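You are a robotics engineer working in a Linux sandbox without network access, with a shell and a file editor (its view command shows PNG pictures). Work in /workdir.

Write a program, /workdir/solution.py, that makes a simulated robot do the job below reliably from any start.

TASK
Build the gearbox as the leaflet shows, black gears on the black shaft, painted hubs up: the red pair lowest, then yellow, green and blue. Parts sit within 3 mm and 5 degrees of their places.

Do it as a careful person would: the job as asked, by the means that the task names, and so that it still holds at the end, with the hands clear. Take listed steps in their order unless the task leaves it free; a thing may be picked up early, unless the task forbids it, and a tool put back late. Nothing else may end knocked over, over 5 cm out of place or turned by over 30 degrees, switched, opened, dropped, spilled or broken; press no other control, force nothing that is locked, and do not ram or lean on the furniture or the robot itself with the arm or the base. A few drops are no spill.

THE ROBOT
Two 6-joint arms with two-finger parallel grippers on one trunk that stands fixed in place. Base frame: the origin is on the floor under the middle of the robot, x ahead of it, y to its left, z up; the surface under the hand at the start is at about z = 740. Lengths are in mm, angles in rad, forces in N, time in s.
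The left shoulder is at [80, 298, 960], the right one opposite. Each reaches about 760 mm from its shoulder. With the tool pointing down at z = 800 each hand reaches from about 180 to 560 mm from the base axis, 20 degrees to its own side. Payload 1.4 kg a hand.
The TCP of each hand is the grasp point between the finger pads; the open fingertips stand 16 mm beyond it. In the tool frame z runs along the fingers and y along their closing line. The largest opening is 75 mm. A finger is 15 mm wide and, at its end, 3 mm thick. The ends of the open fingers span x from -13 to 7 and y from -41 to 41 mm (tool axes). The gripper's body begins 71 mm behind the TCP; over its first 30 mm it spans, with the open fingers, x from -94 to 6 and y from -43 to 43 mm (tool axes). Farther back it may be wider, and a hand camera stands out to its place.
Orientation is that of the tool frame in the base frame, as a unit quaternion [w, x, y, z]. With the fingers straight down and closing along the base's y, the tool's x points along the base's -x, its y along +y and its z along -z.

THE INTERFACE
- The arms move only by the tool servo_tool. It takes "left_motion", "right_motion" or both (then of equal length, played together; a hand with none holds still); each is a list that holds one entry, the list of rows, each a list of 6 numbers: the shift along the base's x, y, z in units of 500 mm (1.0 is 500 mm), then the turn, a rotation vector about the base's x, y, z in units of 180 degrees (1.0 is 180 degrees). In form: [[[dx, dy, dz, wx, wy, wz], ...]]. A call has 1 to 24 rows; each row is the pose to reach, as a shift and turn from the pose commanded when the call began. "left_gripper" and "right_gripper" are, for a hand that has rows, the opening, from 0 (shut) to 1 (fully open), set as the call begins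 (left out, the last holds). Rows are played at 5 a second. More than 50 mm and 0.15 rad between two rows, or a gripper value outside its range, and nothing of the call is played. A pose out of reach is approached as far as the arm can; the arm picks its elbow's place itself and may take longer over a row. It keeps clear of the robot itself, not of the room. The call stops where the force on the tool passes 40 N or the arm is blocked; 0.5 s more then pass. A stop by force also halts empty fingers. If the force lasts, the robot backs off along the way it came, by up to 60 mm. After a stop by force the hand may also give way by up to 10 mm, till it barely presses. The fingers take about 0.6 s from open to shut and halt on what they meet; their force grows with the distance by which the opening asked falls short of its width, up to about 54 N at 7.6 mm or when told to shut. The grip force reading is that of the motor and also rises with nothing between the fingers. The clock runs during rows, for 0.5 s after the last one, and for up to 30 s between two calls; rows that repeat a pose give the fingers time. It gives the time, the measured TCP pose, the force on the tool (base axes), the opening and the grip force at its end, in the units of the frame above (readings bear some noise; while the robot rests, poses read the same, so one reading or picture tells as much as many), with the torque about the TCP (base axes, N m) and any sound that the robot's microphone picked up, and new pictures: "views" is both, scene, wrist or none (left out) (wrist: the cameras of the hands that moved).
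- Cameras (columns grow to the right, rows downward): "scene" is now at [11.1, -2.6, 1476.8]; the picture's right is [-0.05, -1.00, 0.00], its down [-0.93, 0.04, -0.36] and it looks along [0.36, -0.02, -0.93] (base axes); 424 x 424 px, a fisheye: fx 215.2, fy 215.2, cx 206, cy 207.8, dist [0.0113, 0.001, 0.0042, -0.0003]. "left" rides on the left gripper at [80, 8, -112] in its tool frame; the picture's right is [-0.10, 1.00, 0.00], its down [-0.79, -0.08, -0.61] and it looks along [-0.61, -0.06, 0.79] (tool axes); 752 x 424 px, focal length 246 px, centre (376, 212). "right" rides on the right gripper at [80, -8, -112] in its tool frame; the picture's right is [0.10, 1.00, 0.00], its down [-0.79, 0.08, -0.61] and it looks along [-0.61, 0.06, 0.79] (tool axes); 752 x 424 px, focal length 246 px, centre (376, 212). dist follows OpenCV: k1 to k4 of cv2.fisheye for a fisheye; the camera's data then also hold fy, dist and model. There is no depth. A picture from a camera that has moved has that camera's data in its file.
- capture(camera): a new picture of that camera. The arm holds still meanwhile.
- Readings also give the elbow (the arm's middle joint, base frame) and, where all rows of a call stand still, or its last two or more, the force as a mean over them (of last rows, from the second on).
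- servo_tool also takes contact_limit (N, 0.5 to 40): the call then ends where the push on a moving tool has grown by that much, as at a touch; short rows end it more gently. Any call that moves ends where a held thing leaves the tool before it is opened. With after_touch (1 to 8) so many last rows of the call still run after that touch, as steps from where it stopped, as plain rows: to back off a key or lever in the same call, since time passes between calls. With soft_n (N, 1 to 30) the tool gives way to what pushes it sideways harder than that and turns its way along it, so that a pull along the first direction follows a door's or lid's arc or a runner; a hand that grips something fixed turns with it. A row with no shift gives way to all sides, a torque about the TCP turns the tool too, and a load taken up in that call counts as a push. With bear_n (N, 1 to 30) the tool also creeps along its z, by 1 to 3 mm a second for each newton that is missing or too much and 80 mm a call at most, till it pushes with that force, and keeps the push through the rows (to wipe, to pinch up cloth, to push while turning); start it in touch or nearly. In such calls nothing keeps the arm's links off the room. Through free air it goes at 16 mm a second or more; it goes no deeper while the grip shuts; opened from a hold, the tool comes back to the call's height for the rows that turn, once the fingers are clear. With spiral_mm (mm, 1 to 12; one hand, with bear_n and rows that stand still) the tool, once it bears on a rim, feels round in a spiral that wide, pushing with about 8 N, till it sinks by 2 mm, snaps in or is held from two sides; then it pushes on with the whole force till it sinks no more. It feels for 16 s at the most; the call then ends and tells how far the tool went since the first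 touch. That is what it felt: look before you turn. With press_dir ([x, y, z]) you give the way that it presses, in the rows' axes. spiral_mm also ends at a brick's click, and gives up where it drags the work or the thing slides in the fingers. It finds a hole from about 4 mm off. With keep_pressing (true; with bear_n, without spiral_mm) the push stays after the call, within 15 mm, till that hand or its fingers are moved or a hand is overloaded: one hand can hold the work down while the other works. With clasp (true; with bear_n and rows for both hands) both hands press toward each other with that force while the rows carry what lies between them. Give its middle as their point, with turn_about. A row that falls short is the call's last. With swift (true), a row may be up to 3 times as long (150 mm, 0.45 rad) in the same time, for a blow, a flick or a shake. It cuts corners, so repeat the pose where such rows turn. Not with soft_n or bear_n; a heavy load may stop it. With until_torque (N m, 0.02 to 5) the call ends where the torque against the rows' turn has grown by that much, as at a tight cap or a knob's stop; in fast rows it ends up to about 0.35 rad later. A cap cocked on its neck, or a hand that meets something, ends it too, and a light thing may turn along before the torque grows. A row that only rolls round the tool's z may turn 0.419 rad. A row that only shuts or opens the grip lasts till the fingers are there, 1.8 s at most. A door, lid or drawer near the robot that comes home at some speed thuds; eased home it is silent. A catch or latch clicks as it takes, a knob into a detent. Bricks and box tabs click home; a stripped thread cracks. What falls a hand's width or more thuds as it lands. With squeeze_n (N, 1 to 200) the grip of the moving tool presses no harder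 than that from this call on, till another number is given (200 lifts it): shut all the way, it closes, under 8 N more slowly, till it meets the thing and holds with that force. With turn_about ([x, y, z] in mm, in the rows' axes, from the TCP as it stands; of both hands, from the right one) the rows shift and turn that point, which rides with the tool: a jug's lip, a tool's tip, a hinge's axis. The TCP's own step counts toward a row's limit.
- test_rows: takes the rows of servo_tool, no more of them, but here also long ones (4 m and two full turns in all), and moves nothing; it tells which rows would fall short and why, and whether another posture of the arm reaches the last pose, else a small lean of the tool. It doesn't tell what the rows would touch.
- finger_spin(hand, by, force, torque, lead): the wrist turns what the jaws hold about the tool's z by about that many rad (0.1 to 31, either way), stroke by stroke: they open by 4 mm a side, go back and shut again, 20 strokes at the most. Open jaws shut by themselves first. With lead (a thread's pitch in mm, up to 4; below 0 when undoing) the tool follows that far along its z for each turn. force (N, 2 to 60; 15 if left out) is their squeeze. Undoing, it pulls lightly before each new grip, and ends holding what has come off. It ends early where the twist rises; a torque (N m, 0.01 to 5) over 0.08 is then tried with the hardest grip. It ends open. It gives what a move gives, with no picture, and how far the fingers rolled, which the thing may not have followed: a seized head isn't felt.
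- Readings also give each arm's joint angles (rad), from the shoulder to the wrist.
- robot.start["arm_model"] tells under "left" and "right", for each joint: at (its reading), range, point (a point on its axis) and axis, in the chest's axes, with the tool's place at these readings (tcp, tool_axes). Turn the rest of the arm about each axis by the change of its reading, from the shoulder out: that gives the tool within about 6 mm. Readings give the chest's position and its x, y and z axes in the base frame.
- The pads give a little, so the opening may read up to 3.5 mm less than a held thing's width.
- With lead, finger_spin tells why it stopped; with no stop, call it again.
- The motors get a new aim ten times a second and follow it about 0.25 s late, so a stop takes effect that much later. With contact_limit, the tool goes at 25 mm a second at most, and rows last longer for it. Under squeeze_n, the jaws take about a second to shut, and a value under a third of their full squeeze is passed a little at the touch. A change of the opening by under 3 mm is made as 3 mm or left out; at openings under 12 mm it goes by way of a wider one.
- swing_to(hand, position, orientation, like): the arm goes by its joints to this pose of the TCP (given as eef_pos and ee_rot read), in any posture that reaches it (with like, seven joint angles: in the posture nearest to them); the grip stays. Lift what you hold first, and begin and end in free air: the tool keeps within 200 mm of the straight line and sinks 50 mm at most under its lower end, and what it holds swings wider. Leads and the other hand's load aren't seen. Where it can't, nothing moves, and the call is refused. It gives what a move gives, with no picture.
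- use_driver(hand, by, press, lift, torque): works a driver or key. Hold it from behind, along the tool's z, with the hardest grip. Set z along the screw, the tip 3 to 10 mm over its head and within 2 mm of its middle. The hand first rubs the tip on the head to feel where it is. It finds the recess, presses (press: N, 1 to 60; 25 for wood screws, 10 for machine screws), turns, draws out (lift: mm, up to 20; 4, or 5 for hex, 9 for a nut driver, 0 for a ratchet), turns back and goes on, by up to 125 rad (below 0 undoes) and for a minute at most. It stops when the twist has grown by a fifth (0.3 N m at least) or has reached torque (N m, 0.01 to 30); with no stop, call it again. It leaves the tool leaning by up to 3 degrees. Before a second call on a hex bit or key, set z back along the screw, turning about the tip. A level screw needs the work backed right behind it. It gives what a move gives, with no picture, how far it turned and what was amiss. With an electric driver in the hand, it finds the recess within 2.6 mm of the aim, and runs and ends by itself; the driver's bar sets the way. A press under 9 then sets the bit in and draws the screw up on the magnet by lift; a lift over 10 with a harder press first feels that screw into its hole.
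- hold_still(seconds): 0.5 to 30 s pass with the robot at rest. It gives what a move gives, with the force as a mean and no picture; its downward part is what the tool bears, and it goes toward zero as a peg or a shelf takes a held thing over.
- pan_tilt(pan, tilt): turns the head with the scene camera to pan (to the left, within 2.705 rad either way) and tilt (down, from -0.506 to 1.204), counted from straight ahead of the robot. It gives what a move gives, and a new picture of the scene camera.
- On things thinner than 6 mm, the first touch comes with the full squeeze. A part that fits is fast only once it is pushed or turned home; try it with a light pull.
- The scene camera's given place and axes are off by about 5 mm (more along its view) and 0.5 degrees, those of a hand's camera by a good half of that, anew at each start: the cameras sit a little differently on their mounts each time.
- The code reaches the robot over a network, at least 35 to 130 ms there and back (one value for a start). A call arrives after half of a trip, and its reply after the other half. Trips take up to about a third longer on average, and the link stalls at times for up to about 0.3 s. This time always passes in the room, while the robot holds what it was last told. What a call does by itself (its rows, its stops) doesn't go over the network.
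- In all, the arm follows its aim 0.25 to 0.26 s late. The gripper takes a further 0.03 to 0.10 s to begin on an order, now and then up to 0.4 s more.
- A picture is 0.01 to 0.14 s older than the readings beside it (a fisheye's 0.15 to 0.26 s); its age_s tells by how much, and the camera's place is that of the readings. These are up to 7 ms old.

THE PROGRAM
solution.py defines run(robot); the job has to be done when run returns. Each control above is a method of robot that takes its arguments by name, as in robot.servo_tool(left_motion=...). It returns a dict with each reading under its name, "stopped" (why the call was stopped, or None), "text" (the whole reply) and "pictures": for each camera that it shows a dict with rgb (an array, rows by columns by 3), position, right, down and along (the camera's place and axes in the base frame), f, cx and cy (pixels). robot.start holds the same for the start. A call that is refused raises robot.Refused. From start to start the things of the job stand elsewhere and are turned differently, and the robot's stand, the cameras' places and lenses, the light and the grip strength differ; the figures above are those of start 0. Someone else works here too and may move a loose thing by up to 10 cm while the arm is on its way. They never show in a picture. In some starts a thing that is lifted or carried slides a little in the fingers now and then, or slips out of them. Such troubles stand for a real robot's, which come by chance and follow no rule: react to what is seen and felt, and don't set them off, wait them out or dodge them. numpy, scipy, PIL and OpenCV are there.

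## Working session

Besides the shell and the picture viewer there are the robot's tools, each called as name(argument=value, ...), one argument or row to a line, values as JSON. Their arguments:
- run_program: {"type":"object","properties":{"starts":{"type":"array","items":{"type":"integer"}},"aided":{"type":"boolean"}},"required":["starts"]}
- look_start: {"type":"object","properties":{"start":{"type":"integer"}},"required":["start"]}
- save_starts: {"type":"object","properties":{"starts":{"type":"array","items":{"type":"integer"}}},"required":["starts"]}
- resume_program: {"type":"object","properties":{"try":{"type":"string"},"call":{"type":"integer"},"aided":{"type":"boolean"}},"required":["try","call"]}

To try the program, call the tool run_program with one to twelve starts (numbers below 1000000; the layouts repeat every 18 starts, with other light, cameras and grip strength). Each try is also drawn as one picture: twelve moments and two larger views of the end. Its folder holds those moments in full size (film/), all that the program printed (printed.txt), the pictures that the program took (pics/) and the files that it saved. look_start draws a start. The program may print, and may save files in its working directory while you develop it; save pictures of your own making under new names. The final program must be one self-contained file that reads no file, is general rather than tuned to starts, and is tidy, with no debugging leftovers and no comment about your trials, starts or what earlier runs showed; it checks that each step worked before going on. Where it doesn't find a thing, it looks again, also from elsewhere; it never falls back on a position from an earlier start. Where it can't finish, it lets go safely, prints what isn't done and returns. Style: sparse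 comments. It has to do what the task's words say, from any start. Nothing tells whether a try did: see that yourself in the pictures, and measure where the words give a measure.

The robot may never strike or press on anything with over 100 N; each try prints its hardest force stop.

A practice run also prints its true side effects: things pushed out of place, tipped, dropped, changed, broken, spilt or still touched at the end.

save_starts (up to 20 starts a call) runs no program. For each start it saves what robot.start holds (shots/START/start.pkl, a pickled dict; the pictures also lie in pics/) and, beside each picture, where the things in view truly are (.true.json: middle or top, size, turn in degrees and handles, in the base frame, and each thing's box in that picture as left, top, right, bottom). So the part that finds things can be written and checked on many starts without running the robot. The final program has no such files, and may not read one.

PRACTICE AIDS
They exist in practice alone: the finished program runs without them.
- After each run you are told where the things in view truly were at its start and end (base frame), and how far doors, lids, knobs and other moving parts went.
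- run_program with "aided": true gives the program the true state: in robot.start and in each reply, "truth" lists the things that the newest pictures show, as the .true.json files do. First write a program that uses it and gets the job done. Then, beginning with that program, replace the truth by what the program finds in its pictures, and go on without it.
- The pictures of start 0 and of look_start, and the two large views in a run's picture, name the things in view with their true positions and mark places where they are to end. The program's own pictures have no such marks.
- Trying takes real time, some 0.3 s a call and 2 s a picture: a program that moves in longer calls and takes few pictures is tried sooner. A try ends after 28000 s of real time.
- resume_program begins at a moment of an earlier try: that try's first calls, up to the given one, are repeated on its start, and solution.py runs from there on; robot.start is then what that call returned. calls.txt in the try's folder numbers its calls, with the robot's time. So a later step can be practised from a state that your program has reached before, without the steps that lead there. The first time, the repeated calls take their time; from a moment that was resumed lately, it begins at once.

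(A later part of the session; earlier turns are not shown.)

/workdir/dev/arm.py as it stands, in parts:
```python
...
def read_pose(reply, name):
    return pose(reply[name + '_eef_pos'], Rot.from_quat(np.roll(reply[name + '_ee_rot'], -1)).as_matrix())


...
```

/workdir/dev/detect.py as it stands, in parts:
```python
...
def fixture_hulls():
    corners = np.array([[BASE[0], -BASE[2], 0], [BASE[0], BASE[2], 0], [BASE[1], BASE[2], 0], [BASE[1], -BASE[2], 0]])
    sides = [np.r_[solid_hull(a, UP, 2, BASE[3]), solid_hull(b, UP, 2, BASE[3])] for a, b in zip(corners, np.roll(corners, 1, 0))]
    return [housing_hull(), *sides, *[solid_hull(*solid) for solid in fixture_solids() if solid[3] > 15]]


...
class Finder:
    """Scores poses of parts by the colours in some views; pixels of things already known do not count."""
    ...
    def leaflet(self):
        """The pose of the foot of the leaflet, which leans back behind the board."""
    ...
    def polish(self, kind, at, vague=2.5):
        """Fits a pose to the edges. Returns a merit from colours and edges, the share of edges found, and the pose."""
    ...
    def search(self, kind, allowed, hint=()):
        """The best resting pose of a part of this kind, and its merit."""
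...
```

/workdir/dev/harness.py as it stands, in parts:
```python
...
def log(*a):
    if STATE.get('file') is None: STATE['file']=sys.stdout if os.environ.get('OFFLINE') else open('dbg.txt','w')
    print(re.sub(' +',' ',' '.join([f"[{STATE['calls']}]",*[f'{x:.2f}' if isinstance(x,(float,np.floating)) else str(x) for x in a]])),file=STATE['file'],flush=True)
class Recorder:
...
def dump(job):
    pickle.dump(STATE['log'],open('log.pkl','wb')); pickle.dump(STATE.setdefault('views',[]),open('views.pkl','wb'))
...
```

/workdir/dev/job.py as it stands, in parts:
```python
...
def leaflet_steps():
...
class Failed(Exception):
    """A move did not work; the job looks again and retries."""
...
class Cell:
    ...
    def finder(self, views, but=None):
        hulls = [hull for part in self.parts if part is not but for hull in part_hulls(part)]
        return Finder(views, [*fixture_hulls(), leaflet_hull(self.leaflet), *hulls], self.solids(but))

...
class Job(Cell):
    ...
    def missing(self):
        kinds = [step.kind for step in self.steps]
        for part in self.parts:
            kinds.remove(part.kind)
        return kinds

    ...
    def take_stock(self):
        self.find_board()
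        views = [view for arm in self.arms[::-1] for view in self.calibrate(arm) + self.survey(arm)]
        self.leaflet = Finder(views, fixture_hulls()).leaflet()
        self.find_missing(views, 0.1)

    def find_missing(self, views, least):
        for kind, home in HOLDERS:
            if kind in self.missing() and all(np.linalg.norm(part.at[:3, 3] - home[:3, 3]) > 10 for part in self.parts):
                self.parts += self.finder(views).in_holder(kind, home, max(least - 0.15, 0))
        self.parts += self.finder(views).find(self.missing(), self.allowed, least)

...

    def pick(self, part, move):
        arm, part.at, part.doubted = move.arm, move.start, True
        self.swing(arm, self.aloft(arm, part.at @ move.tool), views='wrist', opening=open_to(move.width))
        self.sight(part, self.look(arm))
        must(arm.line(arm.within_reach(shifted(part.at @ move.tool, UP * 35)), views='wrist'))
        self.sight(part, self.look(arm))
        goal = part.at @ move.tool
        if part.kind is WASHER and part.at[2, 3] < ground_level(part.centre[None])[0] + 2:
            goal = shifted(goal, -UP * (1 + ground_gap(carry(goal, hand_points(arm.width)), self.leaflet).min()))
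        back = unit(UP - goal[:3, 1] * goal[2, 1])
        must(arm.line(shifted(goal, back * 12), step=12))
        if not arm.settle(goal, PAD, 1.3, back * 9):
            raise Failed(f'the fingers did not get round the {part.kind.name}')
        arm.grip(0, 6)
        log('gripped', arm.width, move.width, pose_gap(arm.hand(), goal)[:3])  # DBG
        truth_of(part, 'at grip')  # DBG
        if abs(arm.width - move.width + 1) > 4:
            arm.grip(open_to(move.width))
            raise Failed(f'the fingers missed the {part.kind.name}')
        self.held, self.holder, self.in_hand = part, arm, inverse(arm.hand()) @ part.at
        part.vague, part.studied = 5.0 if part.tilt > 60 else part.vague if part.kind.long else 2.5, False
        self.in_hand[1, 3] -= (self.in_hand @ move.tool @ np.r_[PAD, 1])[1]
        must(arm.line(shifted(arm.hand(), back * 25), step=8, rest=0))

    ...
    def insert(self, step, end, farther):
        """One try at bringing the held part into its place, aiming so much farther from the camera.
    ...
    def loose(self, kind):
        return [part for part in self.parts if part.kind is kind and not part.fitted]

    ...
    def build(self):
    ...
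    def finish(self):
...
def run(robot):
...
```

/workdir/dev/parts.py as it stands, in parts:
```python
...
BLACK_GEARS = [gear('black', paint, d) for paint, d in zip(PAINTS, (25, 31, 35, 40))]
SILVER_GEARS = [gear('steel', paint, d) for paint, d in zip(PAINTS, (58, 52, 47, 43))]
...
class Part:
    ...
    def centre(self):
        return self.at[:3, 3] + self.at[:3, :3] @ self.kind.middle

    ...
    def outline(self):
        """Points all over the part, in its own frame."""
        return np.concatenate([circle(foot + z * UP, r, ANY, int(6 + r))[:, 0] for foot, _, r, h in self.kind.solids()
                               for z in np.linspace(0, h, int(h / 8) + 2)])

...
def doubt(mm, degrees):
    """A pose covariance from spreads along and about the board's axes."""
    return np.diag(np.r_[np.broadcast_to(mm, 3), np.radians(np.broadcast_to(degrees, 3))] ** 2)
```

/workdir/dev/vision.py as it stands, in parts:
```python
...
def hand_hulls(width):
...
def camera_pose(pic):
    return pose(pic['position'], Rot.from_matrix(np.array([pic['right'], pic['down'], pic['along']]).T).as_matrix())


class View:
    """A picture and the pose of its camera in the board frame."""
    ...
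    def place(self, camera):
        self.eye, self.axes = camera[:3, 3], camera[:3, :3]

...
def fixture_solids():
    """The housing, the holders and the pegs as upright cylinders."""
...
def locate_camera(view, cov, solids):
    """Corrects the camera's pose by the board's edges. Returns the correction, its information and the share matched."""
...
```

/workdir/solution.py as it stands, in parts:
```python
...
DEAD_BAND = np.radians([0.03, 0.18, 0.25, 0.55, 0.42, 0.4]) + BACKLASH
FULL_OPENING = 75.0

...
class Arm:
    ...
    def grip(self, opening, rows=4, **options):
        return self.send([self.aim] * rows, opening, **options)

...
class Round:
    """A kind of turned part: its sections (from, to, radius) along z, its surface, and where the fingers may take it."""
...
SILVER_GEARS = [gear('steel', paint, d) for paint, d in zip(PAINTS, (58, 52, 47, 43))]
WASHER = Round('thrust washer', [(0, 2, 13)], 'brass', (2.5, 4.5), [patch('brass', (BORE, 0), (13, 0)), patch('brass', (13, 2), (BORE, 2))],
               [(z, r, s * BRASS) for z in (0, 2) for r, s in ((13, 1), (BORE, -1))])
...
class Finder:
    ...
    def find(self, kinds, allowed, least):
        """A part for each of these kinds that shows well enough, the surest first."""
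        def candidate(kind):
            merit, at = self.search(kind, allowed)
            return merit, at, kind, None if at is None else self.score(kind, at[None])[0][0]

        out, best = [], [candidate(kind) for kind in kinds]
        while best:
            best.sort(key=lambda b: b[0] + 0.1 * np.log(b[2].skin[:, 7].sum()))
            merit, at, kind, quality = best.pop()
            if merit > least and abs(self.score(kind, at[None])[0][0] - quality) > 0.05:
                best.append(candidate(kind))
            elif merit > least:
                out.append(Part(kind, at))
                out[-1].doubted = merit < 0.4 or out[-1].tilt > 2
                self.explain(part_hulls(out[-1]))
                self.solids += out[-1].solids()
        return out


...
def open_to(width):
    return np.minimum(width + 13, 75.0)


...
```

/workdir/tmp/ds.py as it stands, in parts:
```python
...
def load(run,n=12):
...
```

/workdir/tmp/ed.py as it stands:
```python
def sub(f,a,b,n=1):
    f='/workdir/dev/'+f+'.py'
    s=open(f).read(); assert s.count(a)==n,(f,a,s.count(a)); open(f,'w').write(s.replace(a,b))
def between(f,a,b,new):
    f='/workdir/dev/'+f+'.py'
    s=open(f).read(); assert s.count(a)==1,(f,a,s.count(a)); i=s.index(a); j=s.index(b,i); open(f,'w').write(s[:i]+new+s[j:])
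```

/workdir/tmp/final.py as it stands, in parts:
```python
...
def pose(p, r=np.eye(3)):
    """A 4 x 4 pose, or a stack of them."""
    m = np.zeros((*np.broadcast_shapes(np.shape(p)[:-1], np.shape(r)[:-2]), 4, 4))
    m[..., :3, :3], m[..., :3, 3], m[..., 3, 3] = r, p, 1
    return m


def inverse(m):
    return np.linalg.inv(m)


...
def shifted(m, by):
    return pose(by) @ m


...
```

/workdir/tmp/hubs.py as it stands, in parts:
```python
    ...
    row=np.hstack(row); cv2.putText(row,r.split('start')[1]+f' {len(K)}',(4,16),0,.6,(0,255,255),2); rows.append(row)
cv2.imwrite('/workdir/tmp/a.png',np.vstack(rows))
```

View /workdir/runs/037_start256014/film.png

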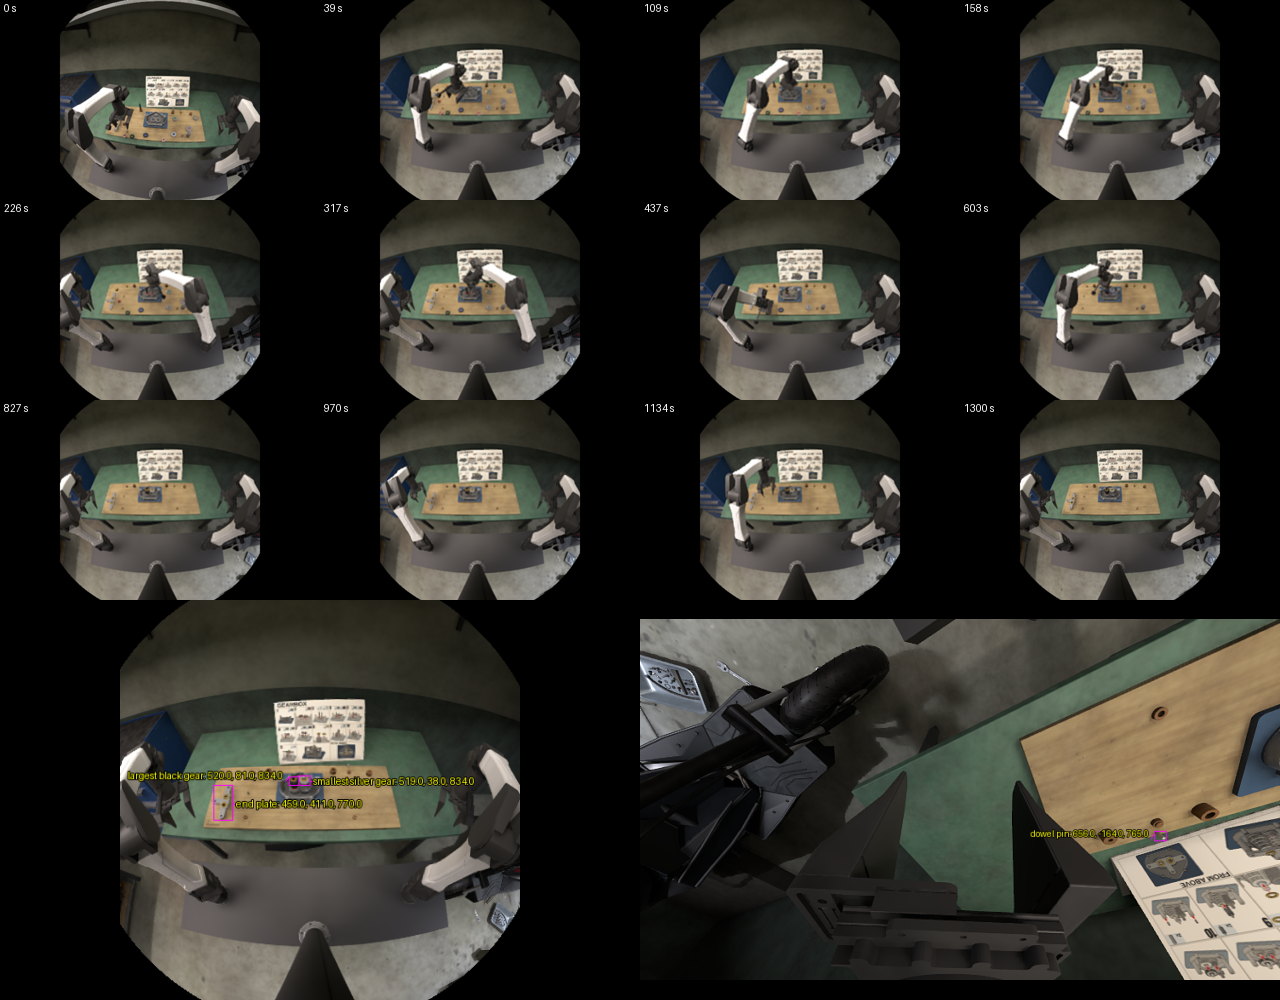

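```bash
cd /workdir; cat > tmp/pn.py <<'E'
# pn.py scale cols x0 x1 y0 y1 run n n n ...  (upright crops by picture number)
import sys,glob,cv2,numpy as np
sc=float(sys.argv[1]);cols=int(sys.argv[2]);x0,x1,y0,y1=map(int,sys.argv[3:7]);ims=[];run=sys.argv[7]
for a in sys.argv[8:]:
    if ':' in a: run,a=a.split(':')
    f=glob.glob(f'/workdir/runs/{run}/pics/{int(a):03d}_*.png')[0]
    im=cv2.imread(f)[::-1,::-1][y0:y1,x0:x1]; im=(255*(im/255)**.8).astype(np.uint8)
    im=cv2.resize(im,None,fx=sc,fy=sc,interpolation=cv2.INTER_CUBIC if sc>1 else cv2.INTER_AREA)
    cv2.putText(im,f.split('/')[-1][:-4],(4,14),0,.5,(0,255,255),1); ims.append(im)
while len(ims)%cols: ims.append(ims[0]*0)
cv2.imwrite('/workdir/tmp/a.png',np.vstack([np.hstack(ims[i:i+cols]) for i in range(0,len(ims),cols)]))
E
python3 tmp/pn.py 0.75 4 176 576 84 424 037_start130505 338 339 340 349 360 362 364 370 377 379 380 389 400 401 402 410; cp tmp/a.png tmp/b.png;  ls runs/037_start256014/pics | grep png | sed -n 68,95p | tr '\n' ' '
```

```text
287_left.png 297_left.png 299_left.png 300_left.png 308_left.png 314_left.png 316_right.png 317_right.png 323_right.png 335_right.png 338_left.png 339_left.png 349_right.png 350_right.png 351_right.png 354_left.png 355_left.png 356_left.png 357_left.png 360_right.png 361_right.png 362_right.png 363_right.png 365_left.png 366_left.png 367_left.png 368_left.png 370_right.png 
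```

View /workdir/tmp/b.png

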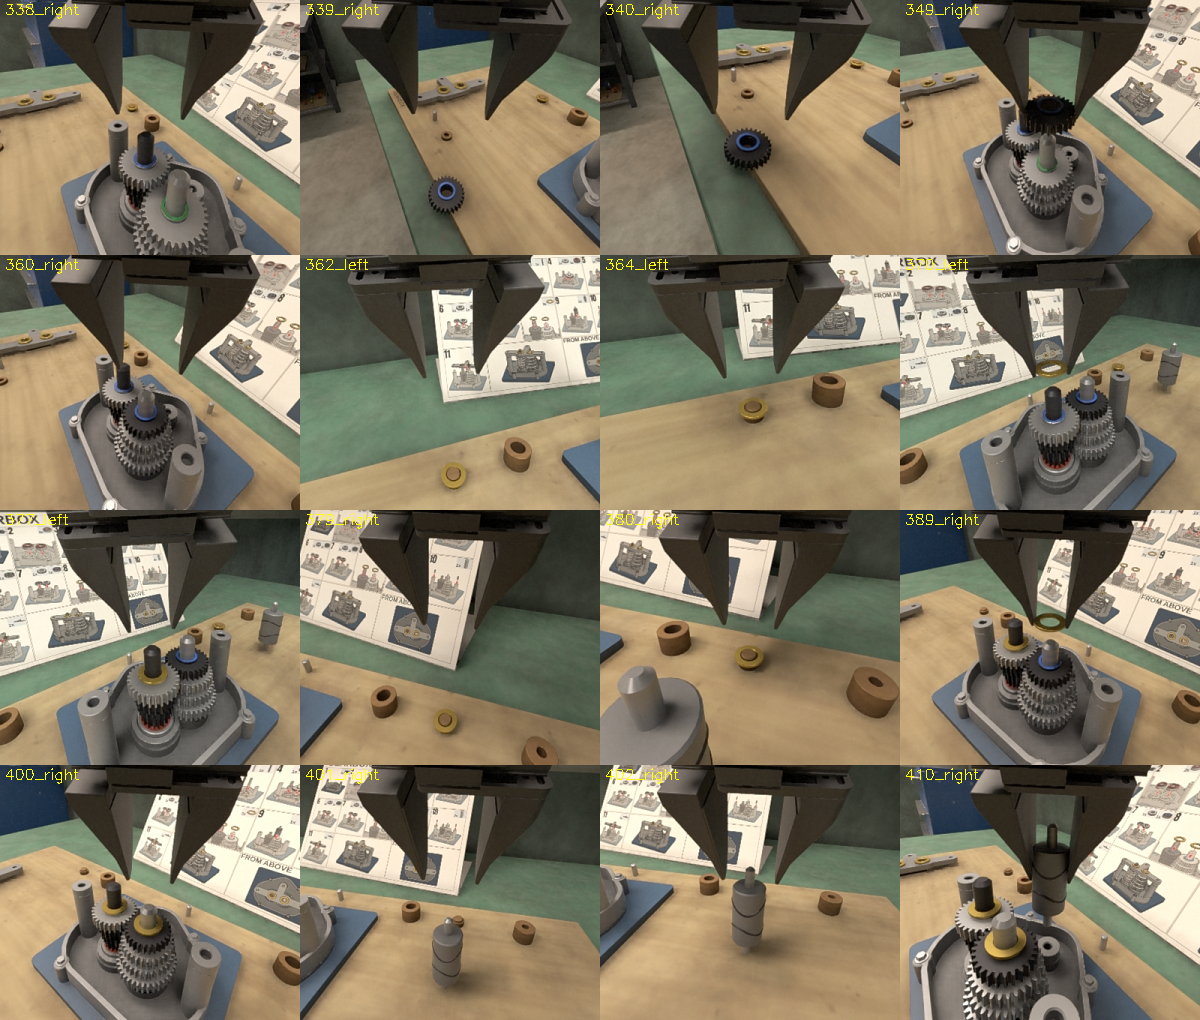

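```bash
cd /workdir; python3 tmp/pn.py 0.6 3 0 752 0 424 037_start130505 5 6 8 9 15 17 18 20 297 298 299 301 302 312 319 320 327 338
```

```text
(no output)
```

View /workdir/tmp/a.png

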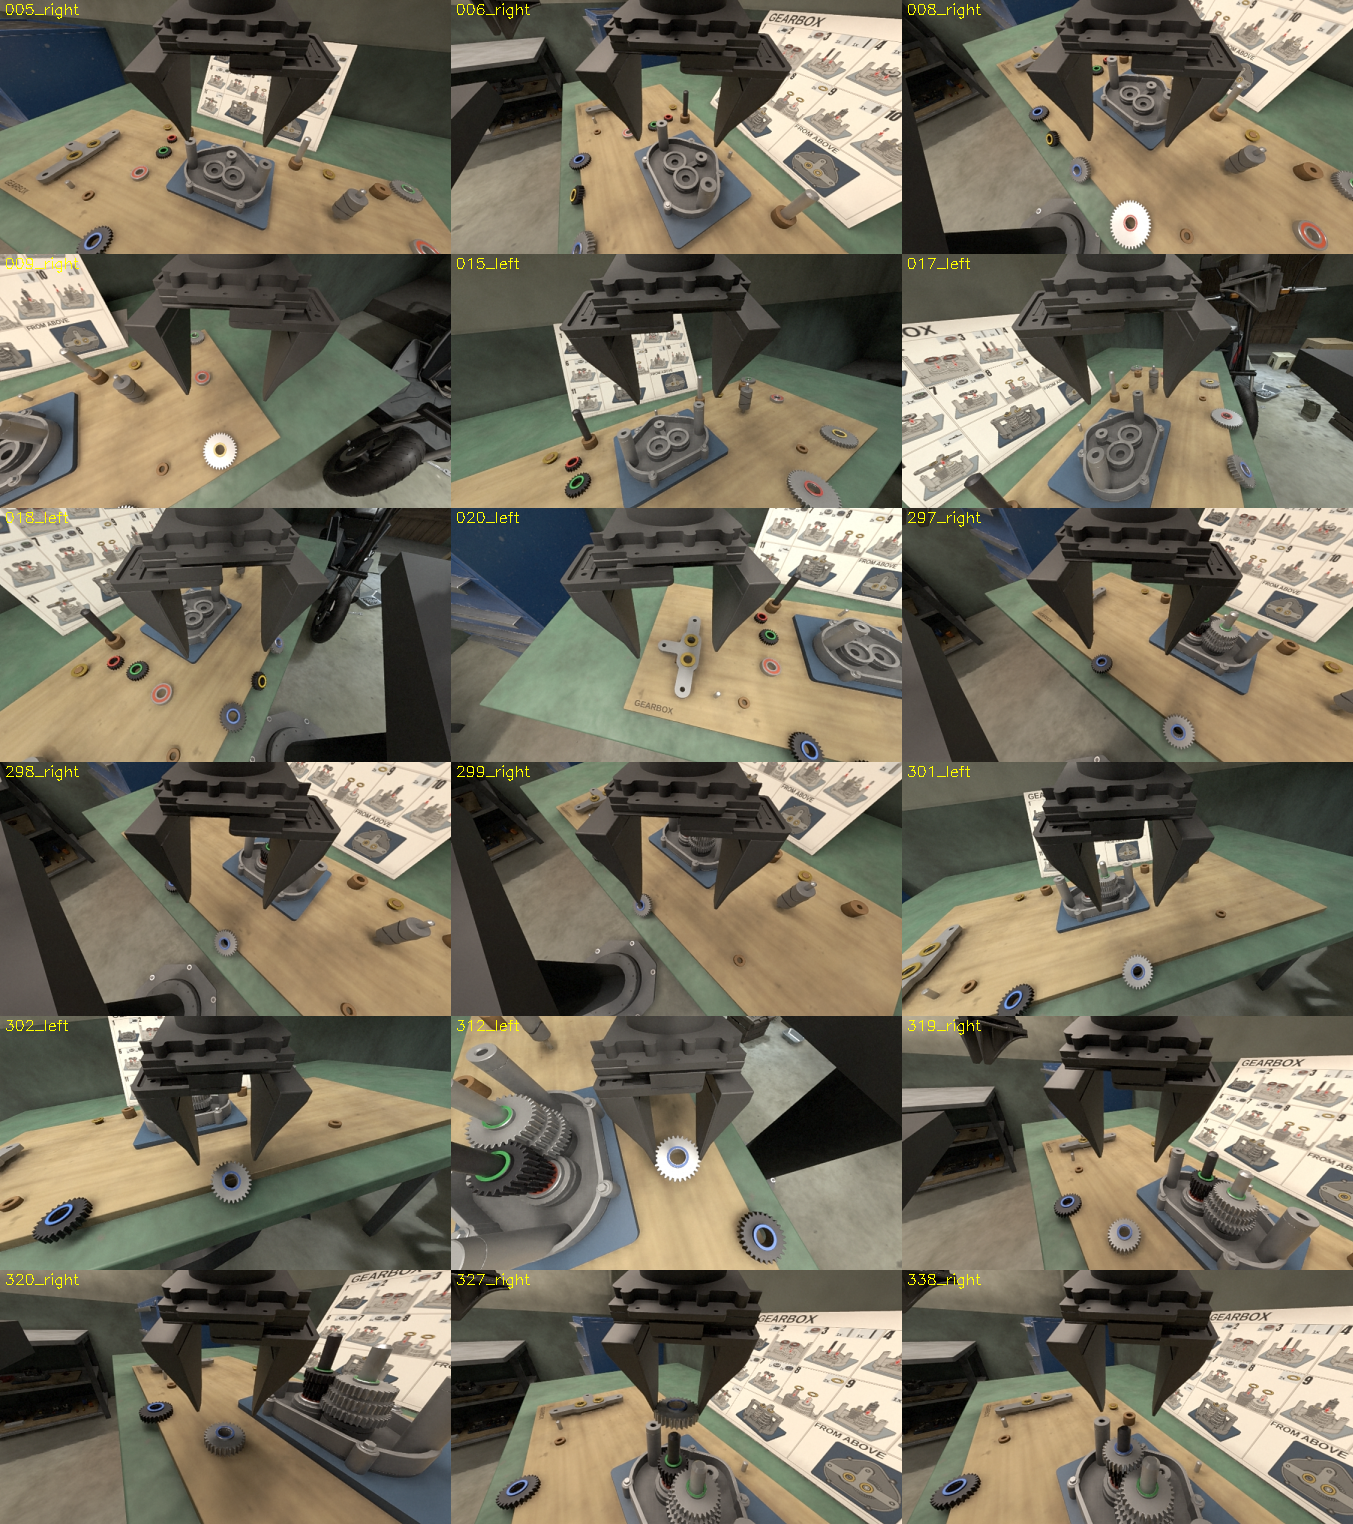

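```bash
cd /workdir; ls runs | cut -c1-3 | uniq -c | tr '\n' ' '; echo; ls runs/029_start64 2>/dev/null | head -30 | tr '\n' ' '; ls -d runs/029*; grep -n "DBG" dev/job.py | cut -c1-220; grep -h "blue hub" runs/029_*/dbg.txt | head -12
```

```text
      1 002       1 003       2 004       1 005       1 006       1 007       1 008       1 009       1 010       2 011       1 012       1 013       1 014       1 015      12 016       6 017       6 018       1 019       1 020       1 021       1 022       8 023       8 024       8 025       4 026      10 027      12 028      12 029       1 030       1 031       1 032       8 033       8 034      12 035      12 036      12 037 
runs/029_start101
runs/029_start104
runs/029_start65
runs/029_start67
runs/029_start68
runs/029_start69
runs/029_start70
runs/029_start87
runs/029_start88
runs/029_start91
runs/029_start94
runs/029_start99
8:from harness import STATE  # DBG
82:        keep_view(view)  # DBG
209:                log('gone', part.kind.name, part.centre)  # DBG
230:        log('   believed', merit, share, Part(kind, at).centre, Part(kind, at).tilt)  # DBG
233:            log('   search', other[0], Part(kind, other[1]).centre, Part(kind, other[1]).tilt, *STATE['families'])  # DBG
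238:        truth_of(part, 'studied')  # DBG
248:        log('   sight', merit, 'share', share, 'seen', finder.score(part.kind, at[None])[1][0], Part(part.kind, at).centre - part.centre)  # DBG
268:        log('gripped', arm.width, move.width, pose_gap(arm.hand(), goal)[:3])  # DBG
269:        truth_of(part, 'at grip')  # DBG
308:        log('in hand', score, 'tilt', part.tilt, 'slid', expected[2, 3] - rough[2, 3], 'share', share, pose_gap(part.at, rough)[:3], np.degrees(pose_gap(part.at, rough)[3:]))  # DBG
311:        truth_of(part, 'in hand')  # DBG
332:        log('set down', self.held_pose()[:3, 3], end[:3, 3])  # DBG
371:            log('shaft top', entry[:2, 3])  # DBG
378:        log('entered', bool(stopped), self.held_pose()[:3, 3], arm.reply[arm.name + '_force'])  # DBG
381:            log('spiral', self.held_pose()[:3, 3], arm.reply[arm.name + '_force'])  # DBG
397:            log('down', bool(stopped), foot, 'end', end[2, 3], self.holder.reply[self.holder.name + '_force'])  # DBG
433:        log('placed', *best, filled)  # DBG
434:        truth_of(part, 'placed')  # DBG
479:            log('=====', step.kind.name, part.centre, part.tilt)  # DBG
496:            log('FAILED', trouble)  # DBG
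504:        checkpoint(self)  # DBG
510:                    checkpoint(self)  # DBG
[16] found black gear with the blue hub 0.99 [-59.96 223.36 6.37] 0.07
[16] found silver gear with the blue hub 0.75 [ -46.09 -344.37 6.59] 0.02
[258] ===== black gear with the blue hub [-59.96 223.36 6.37] 0.07
[279] ===== silver gear with the blue hub [ -46.09 -344.37 6.59] 0.02
[16] found silver gear with the blue hub 0.96 [ -82.95 -275.41 7.06] 0.02
[16] found black gear with the blue hub 0.84 [-179.18 119.3 6.95] 0.00
[260] ===== black gear with the blue hub [-179.18 119.3 6.95] 0.00
[281] ===== silver gear with the blue hub [ -82.95 -275.41 7.06] 0.02
[16] found black gear with the blue hub 0.97 [-59.89 223.44 6.54] 0.06
[16] found silver gear with the blue hub 0.80 [ -46.21 -344.51 6.61] 0.01
[271] ===== black gear with the blue hub [-59.89 223.44 6.54] 0.06
[290] ===== silver gear with the blue hub [ -46.21 -344.51 6.61] 0.01
```

```bash
cd /workdir; cat > tmp/gw.py <<'E'
import glob,re,collections,numpy as np
W=collections.defaultdict(list)
for f in glob.glob('/workdir/runs/02[3-9]_*/dbg.txt'):
    kind=None
    for l in open(f):
        m=re.search(r'===== (.*?) \[',l)
        if m: kind=m.group(1)
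        m=re.search(r'gripped (\S+) (\S+)',l)
        if m and float(m.group(2))>15: W[kind].append(float(m.group(1)))
for k,w in sorted(W.items()): print(k,len(w),np.percentile(w,[0,5,25,50,75,95,100]).round(1))
E
python3 tmp/gw.py; grep -n "DBG" dev/detect.py dev/plan.py | cut -c1-200; sed -n 76,84p dev/job.py; nproc
```

```text
dev/detect.py:6:from harness import STATE  # DBG
dev/detect.py:194:        log('   ends', *[x for share, m in fits for x in (share, clarity(Part(DRUM, m), self.views, self.solids))], at[:3, 2])  # DBG
dev/detect.py:225:        STATE['families'] = ['%d:%.2f/%.2f' % (np.degrees(r[4]), f[0], f[1]) for r, f in zip(x, found)]  # DBG
dev/detect.py:237:        log('   holder', kind.name, seated, merit, at[:3, 3] - home[:3, 3], Part(kind, at).tilt)  # DBG
dev/detect.py:257:                out[-1].merit = merit; log('found', kind.name, merit, out[-1].centre, out[-1].tilt)  # DBG
dev/plan.py:178:    log('plan', arms[k].name, 'cost', (pick + cost)[k, g], 'pick', pick[k, g], 'pitch', np.degrees(np.arctan2(tools[g, 0, 2], -tools[g, 2, 2])), 'width', widths[g], 'own', own[g], 'via
    def look(self, arm):
        if arm.name not in arm.reply.get('pictures', {}):
            arm.grip(None, 1, views='wrist')
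        if self.held:
            self.held.at = self.holder.hand() @ self.in_hand
        view = arm.make_view(arm.reply['pictures'][arm.name], self.solids())
        keep_view(view)  # DBG
        return view

2Traceback (most recent call last):
  File "/workdir/tmp/gw.py", line 10, in <module>
    for k,w in sorted(W.items()): print(k,len(w),np.percentile(w,[0,5,25,50,75,95,100]).round(1))
               ~~~~~~^^^^^^^^^^^
TypeError: '<' not supported between instances of 'NoneType' and 'str'
```

```bash
cd /workdir; sed -i 's/kind=None/kind="?"/' tmp/gw.py; python3 tmp/gw.py
cat > tmp/fv.py <<'E'
# views of a run of the single file, from its pictures alone
from ds import *
import json,re
HY=[60,-90,10,60,10,-40,60,-40,60,-40,-140,-40,-90,-90,10,10,-40,60]
def layout(run): return int(run.split('start')[1])%18
def origin(run): return np.array([569 if layout(run)==4 else 519,HY[layout(run)],754.])
MOUNT={}
def mount(side):
    if side not in MOUNT:
        s=pickle.load(open(sorted(glob.glob('/workdir/shots/*/start.pkl'))[0],'rb')); MOUNT[side]=inverse(read_pose(s,side))@camera_pose(s['pictures'][side])
    return MOUNT[side]
def pics(run): return sorted((f for f in glob.glob(f'/workdir/runs/{run}/pics/*.png') if 'scene' not in f and '/000_' not in f),key=lambda f:int(os.path.basename(f).split('_')[0]))
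def load_view(run,f,width=75,solids=None,like=None):
    j=json.load(open(f[:-3]+'json')); j['rgb']=cv2.imread(f)[...,::-1]; side=f.split('_')[-1][:-4]
    v=View(j,mount(side)); v.blind=v.outline(hand_hulls(width),5); g=shifted(camera_pose(j),-origin(run)); v.place(g if like is None else like)
    v.surprise,_,v.share=locate_camera(v,doubt(10,4) if like is None else doubt(1,.2),solids or fixture_solids()); v.n=int(os.path.basename(f).split('_')[0]); v.side=side
    v.hand=pose(v.eye,v.axes)@inverse(mount(side))
    return v
def survey(run):
    c=f'/workdir/tmp/cache/{run}.pkl'; os.makedirs('/workdir/tmp/cache',exist_ok=True); F=pics(run)[:12]
    P=pickle.load(open(c,'rb')) if os.path.exists(c) else [None]*12
    V=[load_view(run,f,like=p) for f,p in zip(F,P)]
    pickle.dump([pose(v.eye,v.axes) for v in V],open(c,'wb')); return V
if __name__=='__main__':
    import time; t=time.time(); V=survey(sys.argv[1]); print([round(v.share,2) for v in V],time.time()-t)
    job=Job.__new__(Job); job.parts=[]; job.steps=leaflet_steps(); job.decoys=[]; job.leaflet=Finder(V,fixture_hulls()).leaflet(); job.find_missing(V,.1); print(time.time()-t)
E
cd tmp; python3 fv.py 037_start130505
```

```text
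? 27 [26.6 26.7 26.9 27.  27.1 27.3 27.4]
ball bearing 98 [32.4 32.7 33.  33.5 33.7 33.8 33.9]
black gear with the blue hub 51 [38.2 38.3 38.4 38.6 38.7 38.9 38.9]
black gear with the green hub 45 [ 0.  33.8 33.9 34.1 34.2 34.3 34.4]
black gear with the red hub 56 [12.5 23.3 23.4 23.5 23.6 23.8 23.9]
black gear with the yellow hub 51 [29.1 29.2 29.3 29.4 29.6 29.7 29.8]
end plate 63 [ 0.   0.  23.  23.1 23.3 25.  25.3]
shift drum 52 [26.6 26.9 26.9 27.  27.1 27.2 27.3]
silver gear with the blue hub 53 [ 0.  40.6 41.4 41.6 41.8 41.9 42. ]
silver gear with the green hub 48 [ 0.  45.8 45.9 46.2 46.3 46.5 46.5]
silver gear with the red hub 63 [56.2 56.2 56.4 56.7 57.  57.1 57.2]
silver gear with the yellow hub 51 [50.2 50.3 50.6 50.9 51.  51.1 51.2]
thrust washer 82 [24.1 24.1 24.3 24.3 24.7 24.8 25. ]
[np.float64(0.93), np.float64(0.89), np.float64(0.9), np.float64(0.89), np.float64(0.84), np.float64(0.84), np.float64(0.92), np.float64(0.87), np.float64(0.91), np.float64(0.94), np.float64(0.86), np.float64(0.84)] 6.557862758636475
[0] holder black shaft 0.62 0.60 [ 0.69 -0.12 -0.09] 0.06
[0] holder silver shaft 0.81 0.80 [ 0.42 -0.51 0.04] 0.08
[0] holder thrust washer 0.75 0.74 [-0.17 0.12 0.14] 0.05
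[0] holder thrust washer 0.75 0.79 [ 0.08 -0.77 0.06] 0.12
[0] holder end plate 1.15 1.16 [-0.34 0.43 -0.4 ] 0.11
[0] found silver gear with the red hub 1.01 [-177.2 -156.17 6.39] 0.02
[0] found ball bearing 1.12 [ -3.03 -348.3 5.07] 0.08
[0] found black gear with the green hub 1.07 [ 15.07 168.13 6.59] 0.05
[0] found shift drum 0.94 [ 6.97 -222.42 44.97] 0.11
[0] found ball bearing 1.02 [-55.95 174.48 4.9 ] 0.02
[0] found silver gear with the blue hub 0.95 [-176.2 140.38 6.19] 0.04
[0] found black gear with the red hub 1.02 [ 65.17 180.2 6.51] 0.05
[0] found silver gear with the yellow hub 0.88 [-149.33 -317.61 6.63] 0.01
[0] found silver gear with the green hub 0.60 [ 124.94 -382.3 6.4 ] 0.03
[0] found black gear with the yellow hub 0.62 [-188.71 62.76 0.77] 40.24
[0] found dowel pin 0.75 [122.48 -15.14 10.82] 0.03
[0] found black gear with the blue hub 0.33 [-185.97 -33.49 3.9 ] 38.86
[0] found dowel pin 0.53 [-129.13 272.14 10.78] 0.01
30.101958513259888
```

```bash
cd /workdir; python3 tmp/pn.py 0.55 3 0 752 0 424 037_start256014 335 338 339 349 350 351; grep -n "" runs/037_start256014/calls.txt | sed -n 296,318p | tr '\n' ';'; cat runs/037_start256014/pics/339_left.json; grep -h -B4 "STOPPED.*left the tool" runs/02[3-9]_*/dbg.txt | grep -c STOPPED
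```

```text
296:296 660.6 s servo_tool;297:297 662.1 s servo_tool;298:298 664.0 s servo_tool;299:299 665.5 s servo_tool;300:300 667.5 s servo_tool;301:301 669.2 s servo_tool;302:302 671.2 s servo_tool;303:303 672.3 s servo_tool;304:304 675.3 s servo_tool;305:305 678.0 s servo_tool;306:306 681.6 s servo_tool;307:307 683.2 s servo_tool;308:308 684.9 s servo_tool;309:309 688.7 s servo_tool;310:310 689.4 s swing_to;311:311 692.8 s servo_tool;312:312 696.2 s servo_tool;313:313 699.1 s servo_tool;314:314 701.9 s servo_tool;315:315 705.5 s servo_tool;316:316 709.4 s servo_tool;317:317 712.9 s servo_tool;318:318 715.5 s servo_tool;{"position": [315.0, -92.4, 915.1], "right": [0.9038, 0.427, 0.0288], "down": [0.071, -0.216, 0.9738], "along": [0.422, -0.8781, -0.2256], "f": 246.3, "cx": 376.0, "cy": 212.0, "age_s": 0.027}17
```

View /workdir/tmp/a.png

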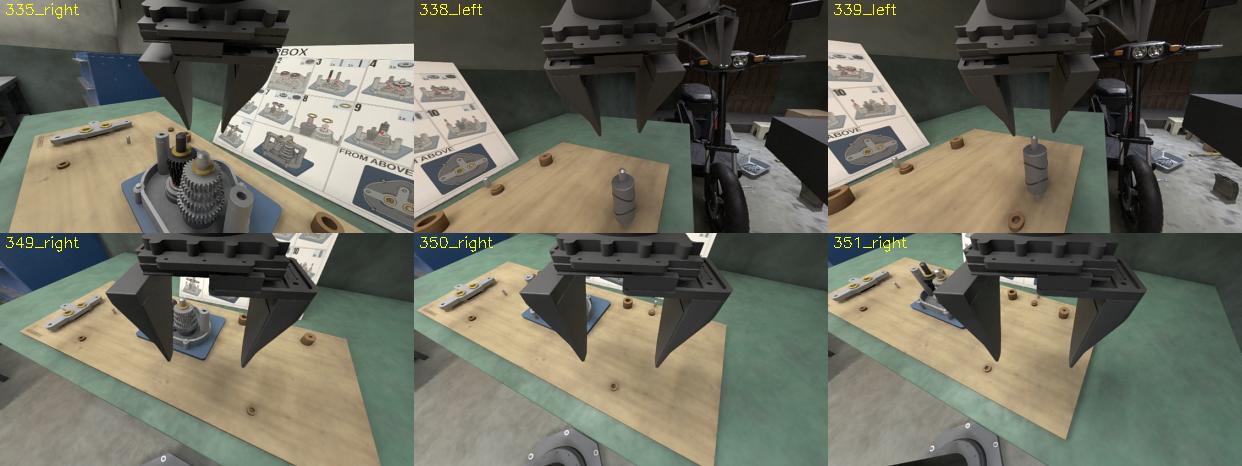

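```bash
cd /workdir/tmp; cat > tw.py <<'E'
from fv import *
import builtins; builtins.log=lambda *a:None
cv2.setNumThreads(1)
R=sorted(os.path.basename(d) for d in glob.glob('/workdir/runs/03[567]_*'))[int(sys.argv[1])::2]
for run in R:
    V=survey(run)
    job=Job.__new__(Job); job.parts=[]; job.steps=leaflet_steps(); job.decoys=[]; job.leaflet=Finder(V,fixture_hulls()).leaflet(); job.find_missing(V,.1)
    pickle.dump((job.leaflet,[(p.kind.name,p.at,getattr(p,'merit',None)) for p in job.parts]),open(f'cache/{run}.parts','wb'))
    out=[]
    for p in job.parts:
        if p.kind.paint=='blue':
            F=job.finder(V,p); out.append(f"{p.kind.stuff} y={p.centre[1]:.0f} tilt {p.tilt:.0f} "+'/'.join('%.2f'%F.polish(k,p.at)[0] for k in (BLACK_GEARS[3],SILVER_GEARS[3])))
    print(run,layout(run),[k.name for k in job.missing()],*sorted(out),sep=' | ',flush=True)
E
export OPENBLAS_NUM_THREADS=1; (timeout 570 python3 tw.py 0 > tw0.txt 2>&1 & timeout 570 python3 tw.py 1 > tw1.txt 2>&1; wait); cat tw0.txt tw1.txt | sed 's/_start/ /'
```

```text
035 108 | 0 | [] | black y=68 tilt 0 0.82/0.74 | steel y=-154 tilt 0 0.23/1.02
035 110 | 2 | [] | black y=433 tilt 26 0.37/-0.06 | steel y=-44 tilt 0 0.43/1.16
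035 112 | 4 | [] | black y=87 tilt 0 0.67/0.60 | steel y=-360 tilt 26 0.01/0.44
035 114 | 6 | [] | black y=202 tilt 34 0.54/-0.02 | steel y=-278 tilt 30 0.18/0.77
035 116 | 8 | [] | black y=216 tilt 0 0.74/0.58 | steel y=-76 tilt 0 0.27/1.09
035 118 | 10 | [] | black y=85 tilt 0 0.55/0.17 | steel y=-12 tilt 0 0.35/0.90
036 120 | 12 | [] | black y=184 tilt 0 1.01/0.65 | steel y=1 tilt 0 0.21/1.02
036 122 | 14 | [] | black y=119 tilt 0 0.71/0.63 | steel y=-276 tilt 0 0.19/0.91
036 124 | 16 | [] | black y=175 tilt 0 1.09/0.75 | steel y=-175 tilt 0 0.32/1.04
036 138 | 12 | [] | black y=184 tilt 0 0.97/0.63 | steel y=1 tilt 0 0.32/1.12
036 140 | 14 | [] | black y=119 tilt 0 0.84/0.73 | steel y=-276 tilt 0 0.30/1.00
035 109 | 1 | [] | black y=138 tilt 0 0.72/0.66 | steel y=-154 tilt 26 0.24/0.89
035 111 | 3 | [] | black y=81 tilt 0 0.62/0.47 | steel y=-289 tilt 0 0.14/0.72
035 113 | 5 | [] | black y=141 tilt 0 0.82/0.82 | steel y=-33 tilt 36 0.21/0.74
035 115 | 7 | [] | black y=86 tilt 0 1.06/0.89 | steel y=-145 tilt 0 0.40/1.10
035 117 | 9 | [] | black y=257 tilt 0 0.95/0.65 | steel y=-37 tilt 0 0.07/0.78
035 119 | 11 | [] | black y=223 tilt 0 0.89/0.72 | steel y=-345 tilt 0 0.04/0.63
036 121 | 13 | [] | black y=255 tilt 35 0.90/0.53 | steel y=-234 tilt 0 0.19/0.88
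036 123 | 15 | [] | black y=188 tilt 0 0.81/0.73 | steel y=-267 tilt 0 0.19/0.85
036 125 | 17 | [] | black y=121 tilt 0 0.77/0.87 | steel y=-135 tilt 0 0.27/1.03
036 139 | 13 | [] | black y=255 tilt 35 0.74/0.35 | steel y=-233 tilt 0 0.23/0.98
036 141 | 15 | [] | black y=188 tilt 0 0.88/0.76 | steel y=-267 tilt 0 0.31/0.97
```

```bash
cd /workdir/tmp; cat > e10.py <<'E'
from ed import *
sub('parts',"WASHER = Round(","""# The two gears with blue hubs are nearly of one size.
TWINS = {BLACK_GEARS[-1]: SILVER_GEARS[-1], SILVER_GEARS[-1]: BLACK_GEARS[-1]}
WASHER = Round(""")
sub('detect',"""        out, best = [], [candidate(kind) for kind in kinds]
        while best:
            best.sort(key=lambda b: b[0] + 0.1 * np.log(b[2].skin[:, 7].sum()))
""","""        def precedence(kind):
            \"\"\"Large parts come first; the silver twin waits, as glare makes the black one look like steel.\"\"\"
            return 0.1 * np.log(kind.skin[:, 7].sum()) - 0.28 * (kind in TWINS and kind.stuff == 'steel')

        out, best = [], [candidate(kind) for kind in kinds]
        while best:
            best.sort(key=lambda b: b[0] + precedence(b[2]))
""")
sub('job',"""        if abs(arm.width - move.width + 1) > 4:
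            arm.grip(open_to(move.width))
            raise Failed(f'the fingers missed the {part.kind.name}')
""","""        mistaken = self.tell_twins(part, arm.width + PAD_GIVE)
        if mistaken or abs(arm.width - move.width + 1) > 4:
            arm.grip(open_to(move.width))
            raise Failed(f'this is the {part.kind.name}' if mistaken else f'the fingers missed the {part.kind.name}')
""")
sub('job',"    def pick(self, part, move):",'''    def tell_twins(self, part, width):
        """Swaps the names of the twin gears if the one in the fingers has the other's width, and tells whether it did."""
        other = TWINS.get(part.kind)
        if other is None or any(step.part for step in self.steps if step.kind is other):
            return False
        if abs(width - 2 * other.radius) > abs(other.radius - part.kind.radius):
            return False
        for twin in [part, *self.loose(other)]:
            twin.kind, twin.doubted = TWINS[twin.kind], True
        return True

    def pick(self, part, move):''')
sub('arm',"FULL_OPENING = 75.0","FULL_OPENING, PAD_GIVE = 75.0, 1.4")
E
python3 e10.py; python3 fv.py 037_start130505 | grep blue
cat > swap.py <<'E'
import sys,traceback,os,glob
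os.environ['OPENBLAS_NUM_THREADS']='1'
sys.path.insert(0,'/workdir/dev')
from harness import *
from job import *
cv2.setNumThreads(1)
def run(robot):
    job=Job(Recorder(robot))
    try:
        job.take_stock()
        for p in job.parts:
            if p.kind in TWINS: p.kind=TWINS[p.kind]
        job.build(); job.finish()
    except Exception: traceback.print_exc(file=sys.stdout); log(traceback.format_exc())
    dump(job)
E
cp swap.py ../solution.py
```

```text
[0] found black gear with the blue hub 0.92 [-176.18 140.35 6.18] 0.04
[0] found silver gear with the blue hub 0.78 [-185.88 -33.46 3.61] 35.18
```

run_program(
  starts=[130505,114],
  aided=true,
)

```text
start 130505: the program ran to its end; ended at 1200 s after 537 calls; force stops 0; side effects: none; picture: runs/038_start130505/film.png
truly, at the start (base frame, mm): ball bearing middle [463.0, 134.0, 759.0], turned 35.0 degrees; main shaft middle [624.0, 110.0, 804.0], turned -90.0 degrees; thrust washer middle [624.0, 185.0, 763.0], turned -90.0 degrees; dowel pin middle [390.0, 232.0, 765.0], turned -126.0 degrees; ball bearing middle [516.0, -388.0, 759.0], turned 55.0 degrees; output shaft middle [624.0, -190.0, 801.0], turned -90.0 degrees; thrust washer middle [624.0, -265.0, 763.0], turned -90.0 degrees; dowel pin middle [641.0, -55.0, 765.0], turned 174.0 degrees; smallest black gear middle [584.0, 140.0, 760.0], turned -179.0 degrees; largest silver gear middle [342.0, -196.0, 760.0], turned 18.0 degrees; small black gear middle [331.0, 22.0, 755.0], turned -35.0 degrees; large silver gear middle [370.0, -357.0, 760.0], turned -147.0 degrees; large black gear middle [534.0, 128.0, 760.0], turned -102.0 degrees; small silver gear middle [644.0, -422.0, 760.0], turned -93.0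 degrees; largest black gear middle [343.0, 100.0, 760.0], turned -42.0 degrees; smallest silver gear middle [334.0, -73.0, 758.0], turned 153.0 degrees
truly, at the end (base frame, mm): ball bearing middle [519.0, -19.0, 783.0], turned -152.0 degrees; main shaft middle [520.0, -19.0, 818.0], turned -99.0 degrees; dowel pin middle [520.0, 34.0, 846.0], turned -145.0 degrees; output shaft middle [520.0, -61.0, 815.0], turned -69.0 degrees; dowel pin middle [519.0, -114.0, 846.0], turned 139.0 degrees; smallest black gear middle [520.0, -19.0, 795.0], turned 132.0 degrees; largest silver gear middle [520.0, -61.0, 795.0], turned 67.0 degrees; small black gear middle [520.0, -19.0, 808.0], turned -138.0 degrees; large silver gear middle [520.0, -61.0, 808.0], turned -60.0 degrees; large black gear middle [520.0, -19.0, 821.0], turned -131.0 degrees; small silver gear middle [520.0, -61.0, 821.0], turned -23.0 degrees; largest black gear middle [519.0, -19.0, 834.0], turned -47.0 degrees; smallest silver gear middle [520.0, -61.0, 834.0], turned 53.0 degrees; shift drum middle [570.0, -40.0, 814.0], turned -30.0 degrees; end plate middle [541.0, -41.0, 851.0], turned -90.0 degrees
Setback: the ball bearing has moved
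Setback: the silver gear with the green hub did not go in
Setback: this is the silver gear with the blue hub
The gearbox is built.

start 114: the program ran to its end; ended at 1121 s after 479 calls; force stops 0; side effects: none; picture: runs/038_start114/film.png
truly, at the start (base frame, mm): ball bearing middle [540.0, 303.0, 759.0], turned -39.0 degrees; main shaft middle [624.0, 210.0, 804.0], turned -90.0 degrees; thrust washer middle [624.0, 285.0, 763.0], turned -90.0 degrees; dowel pin middle [420.0, 187.0, 765.0], turned -110.0 degrees; ball bearing middle [482.0, -284.0, 759.0], turned 64.0 degrees; output shaft middle [624.0, -90.0, 801.0], turned -90.0 degrees; thrust washer middle [624.0, -165.0, 763.0], turned -90.0 degrees; smallest black gear middle [589.0, 458.0, 760.0], turned -124.0 degrees; largest silver gear middle [412.0, -110.0, 760.0], turned -25.0 degrees; small black gear middle [343.0, 185.0, 760.0], turned -110.0 degrees; large silver gear middle [384.0, 19.0, 760.0], turned 68.0 degrees; large black gear middle [553.0, 216.0, 760.0], turned -5.0 degrees; small silver gear middle [594.0, -330.0, 760.0], turned -69.0 degrees; largest black gear middle [332.0, 261.0, 757.0], turned -115.0 degrees; smallest silver gear middle [330.0, -218.0, 756.0], turned -151.0 degrees; shift drum middle [489.0, -107.0, 799.0], turned -171.0 degrees
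truly, at the end (base frame, mm): ball bearing middle [519.0, 81.0, 783.0], turned 116.0 degrees; main shaft middle [519.0, 81.0, 818.0], turned -100.0 degrees; dowel pin middle [519.0, -14.0, 846.0], turned 54.0 degrees; output shaft middle [519.0, 39.0, 815.0], turned -70.0 degrees; dowel pin middle [519.0, 134.0, 846.0], turned -138.0 degrees; smallest black gear middle [519.0, 81.0, 795.0], turned 134.0 degrees; largest silver gear middle [519.0, 39.0, 795.0], turned 5.0 degrees; small black gear middle [519.0, 81.0, 808.0], turned -151.0 degrees; large silver gear middle [519.0, 38.0, 808.0], turned 88.0 degrees; large black gear middle [518.0, 81.0, 821.0], turned -54.0 degrees; small silver gear middle [519.0, 39.0, 821.0], turned -22.0 degrees; largest black gear middle [519.0, 80.0, 834.0], turned -159.0 degrees; smallest silver gear middle [519.0, 39.0, 834.0], turned -98.0 degrees; shift drum middle [569.0, 60.0, 815.0], turned -141.0 degrees; end plate middle [540.0, 59.0, 851.0], turned -90.0 degrees
Setback: this is the silver gear with the blue hub
Setback: the dowel pin is not where it was seen
The gearbox is built.
```

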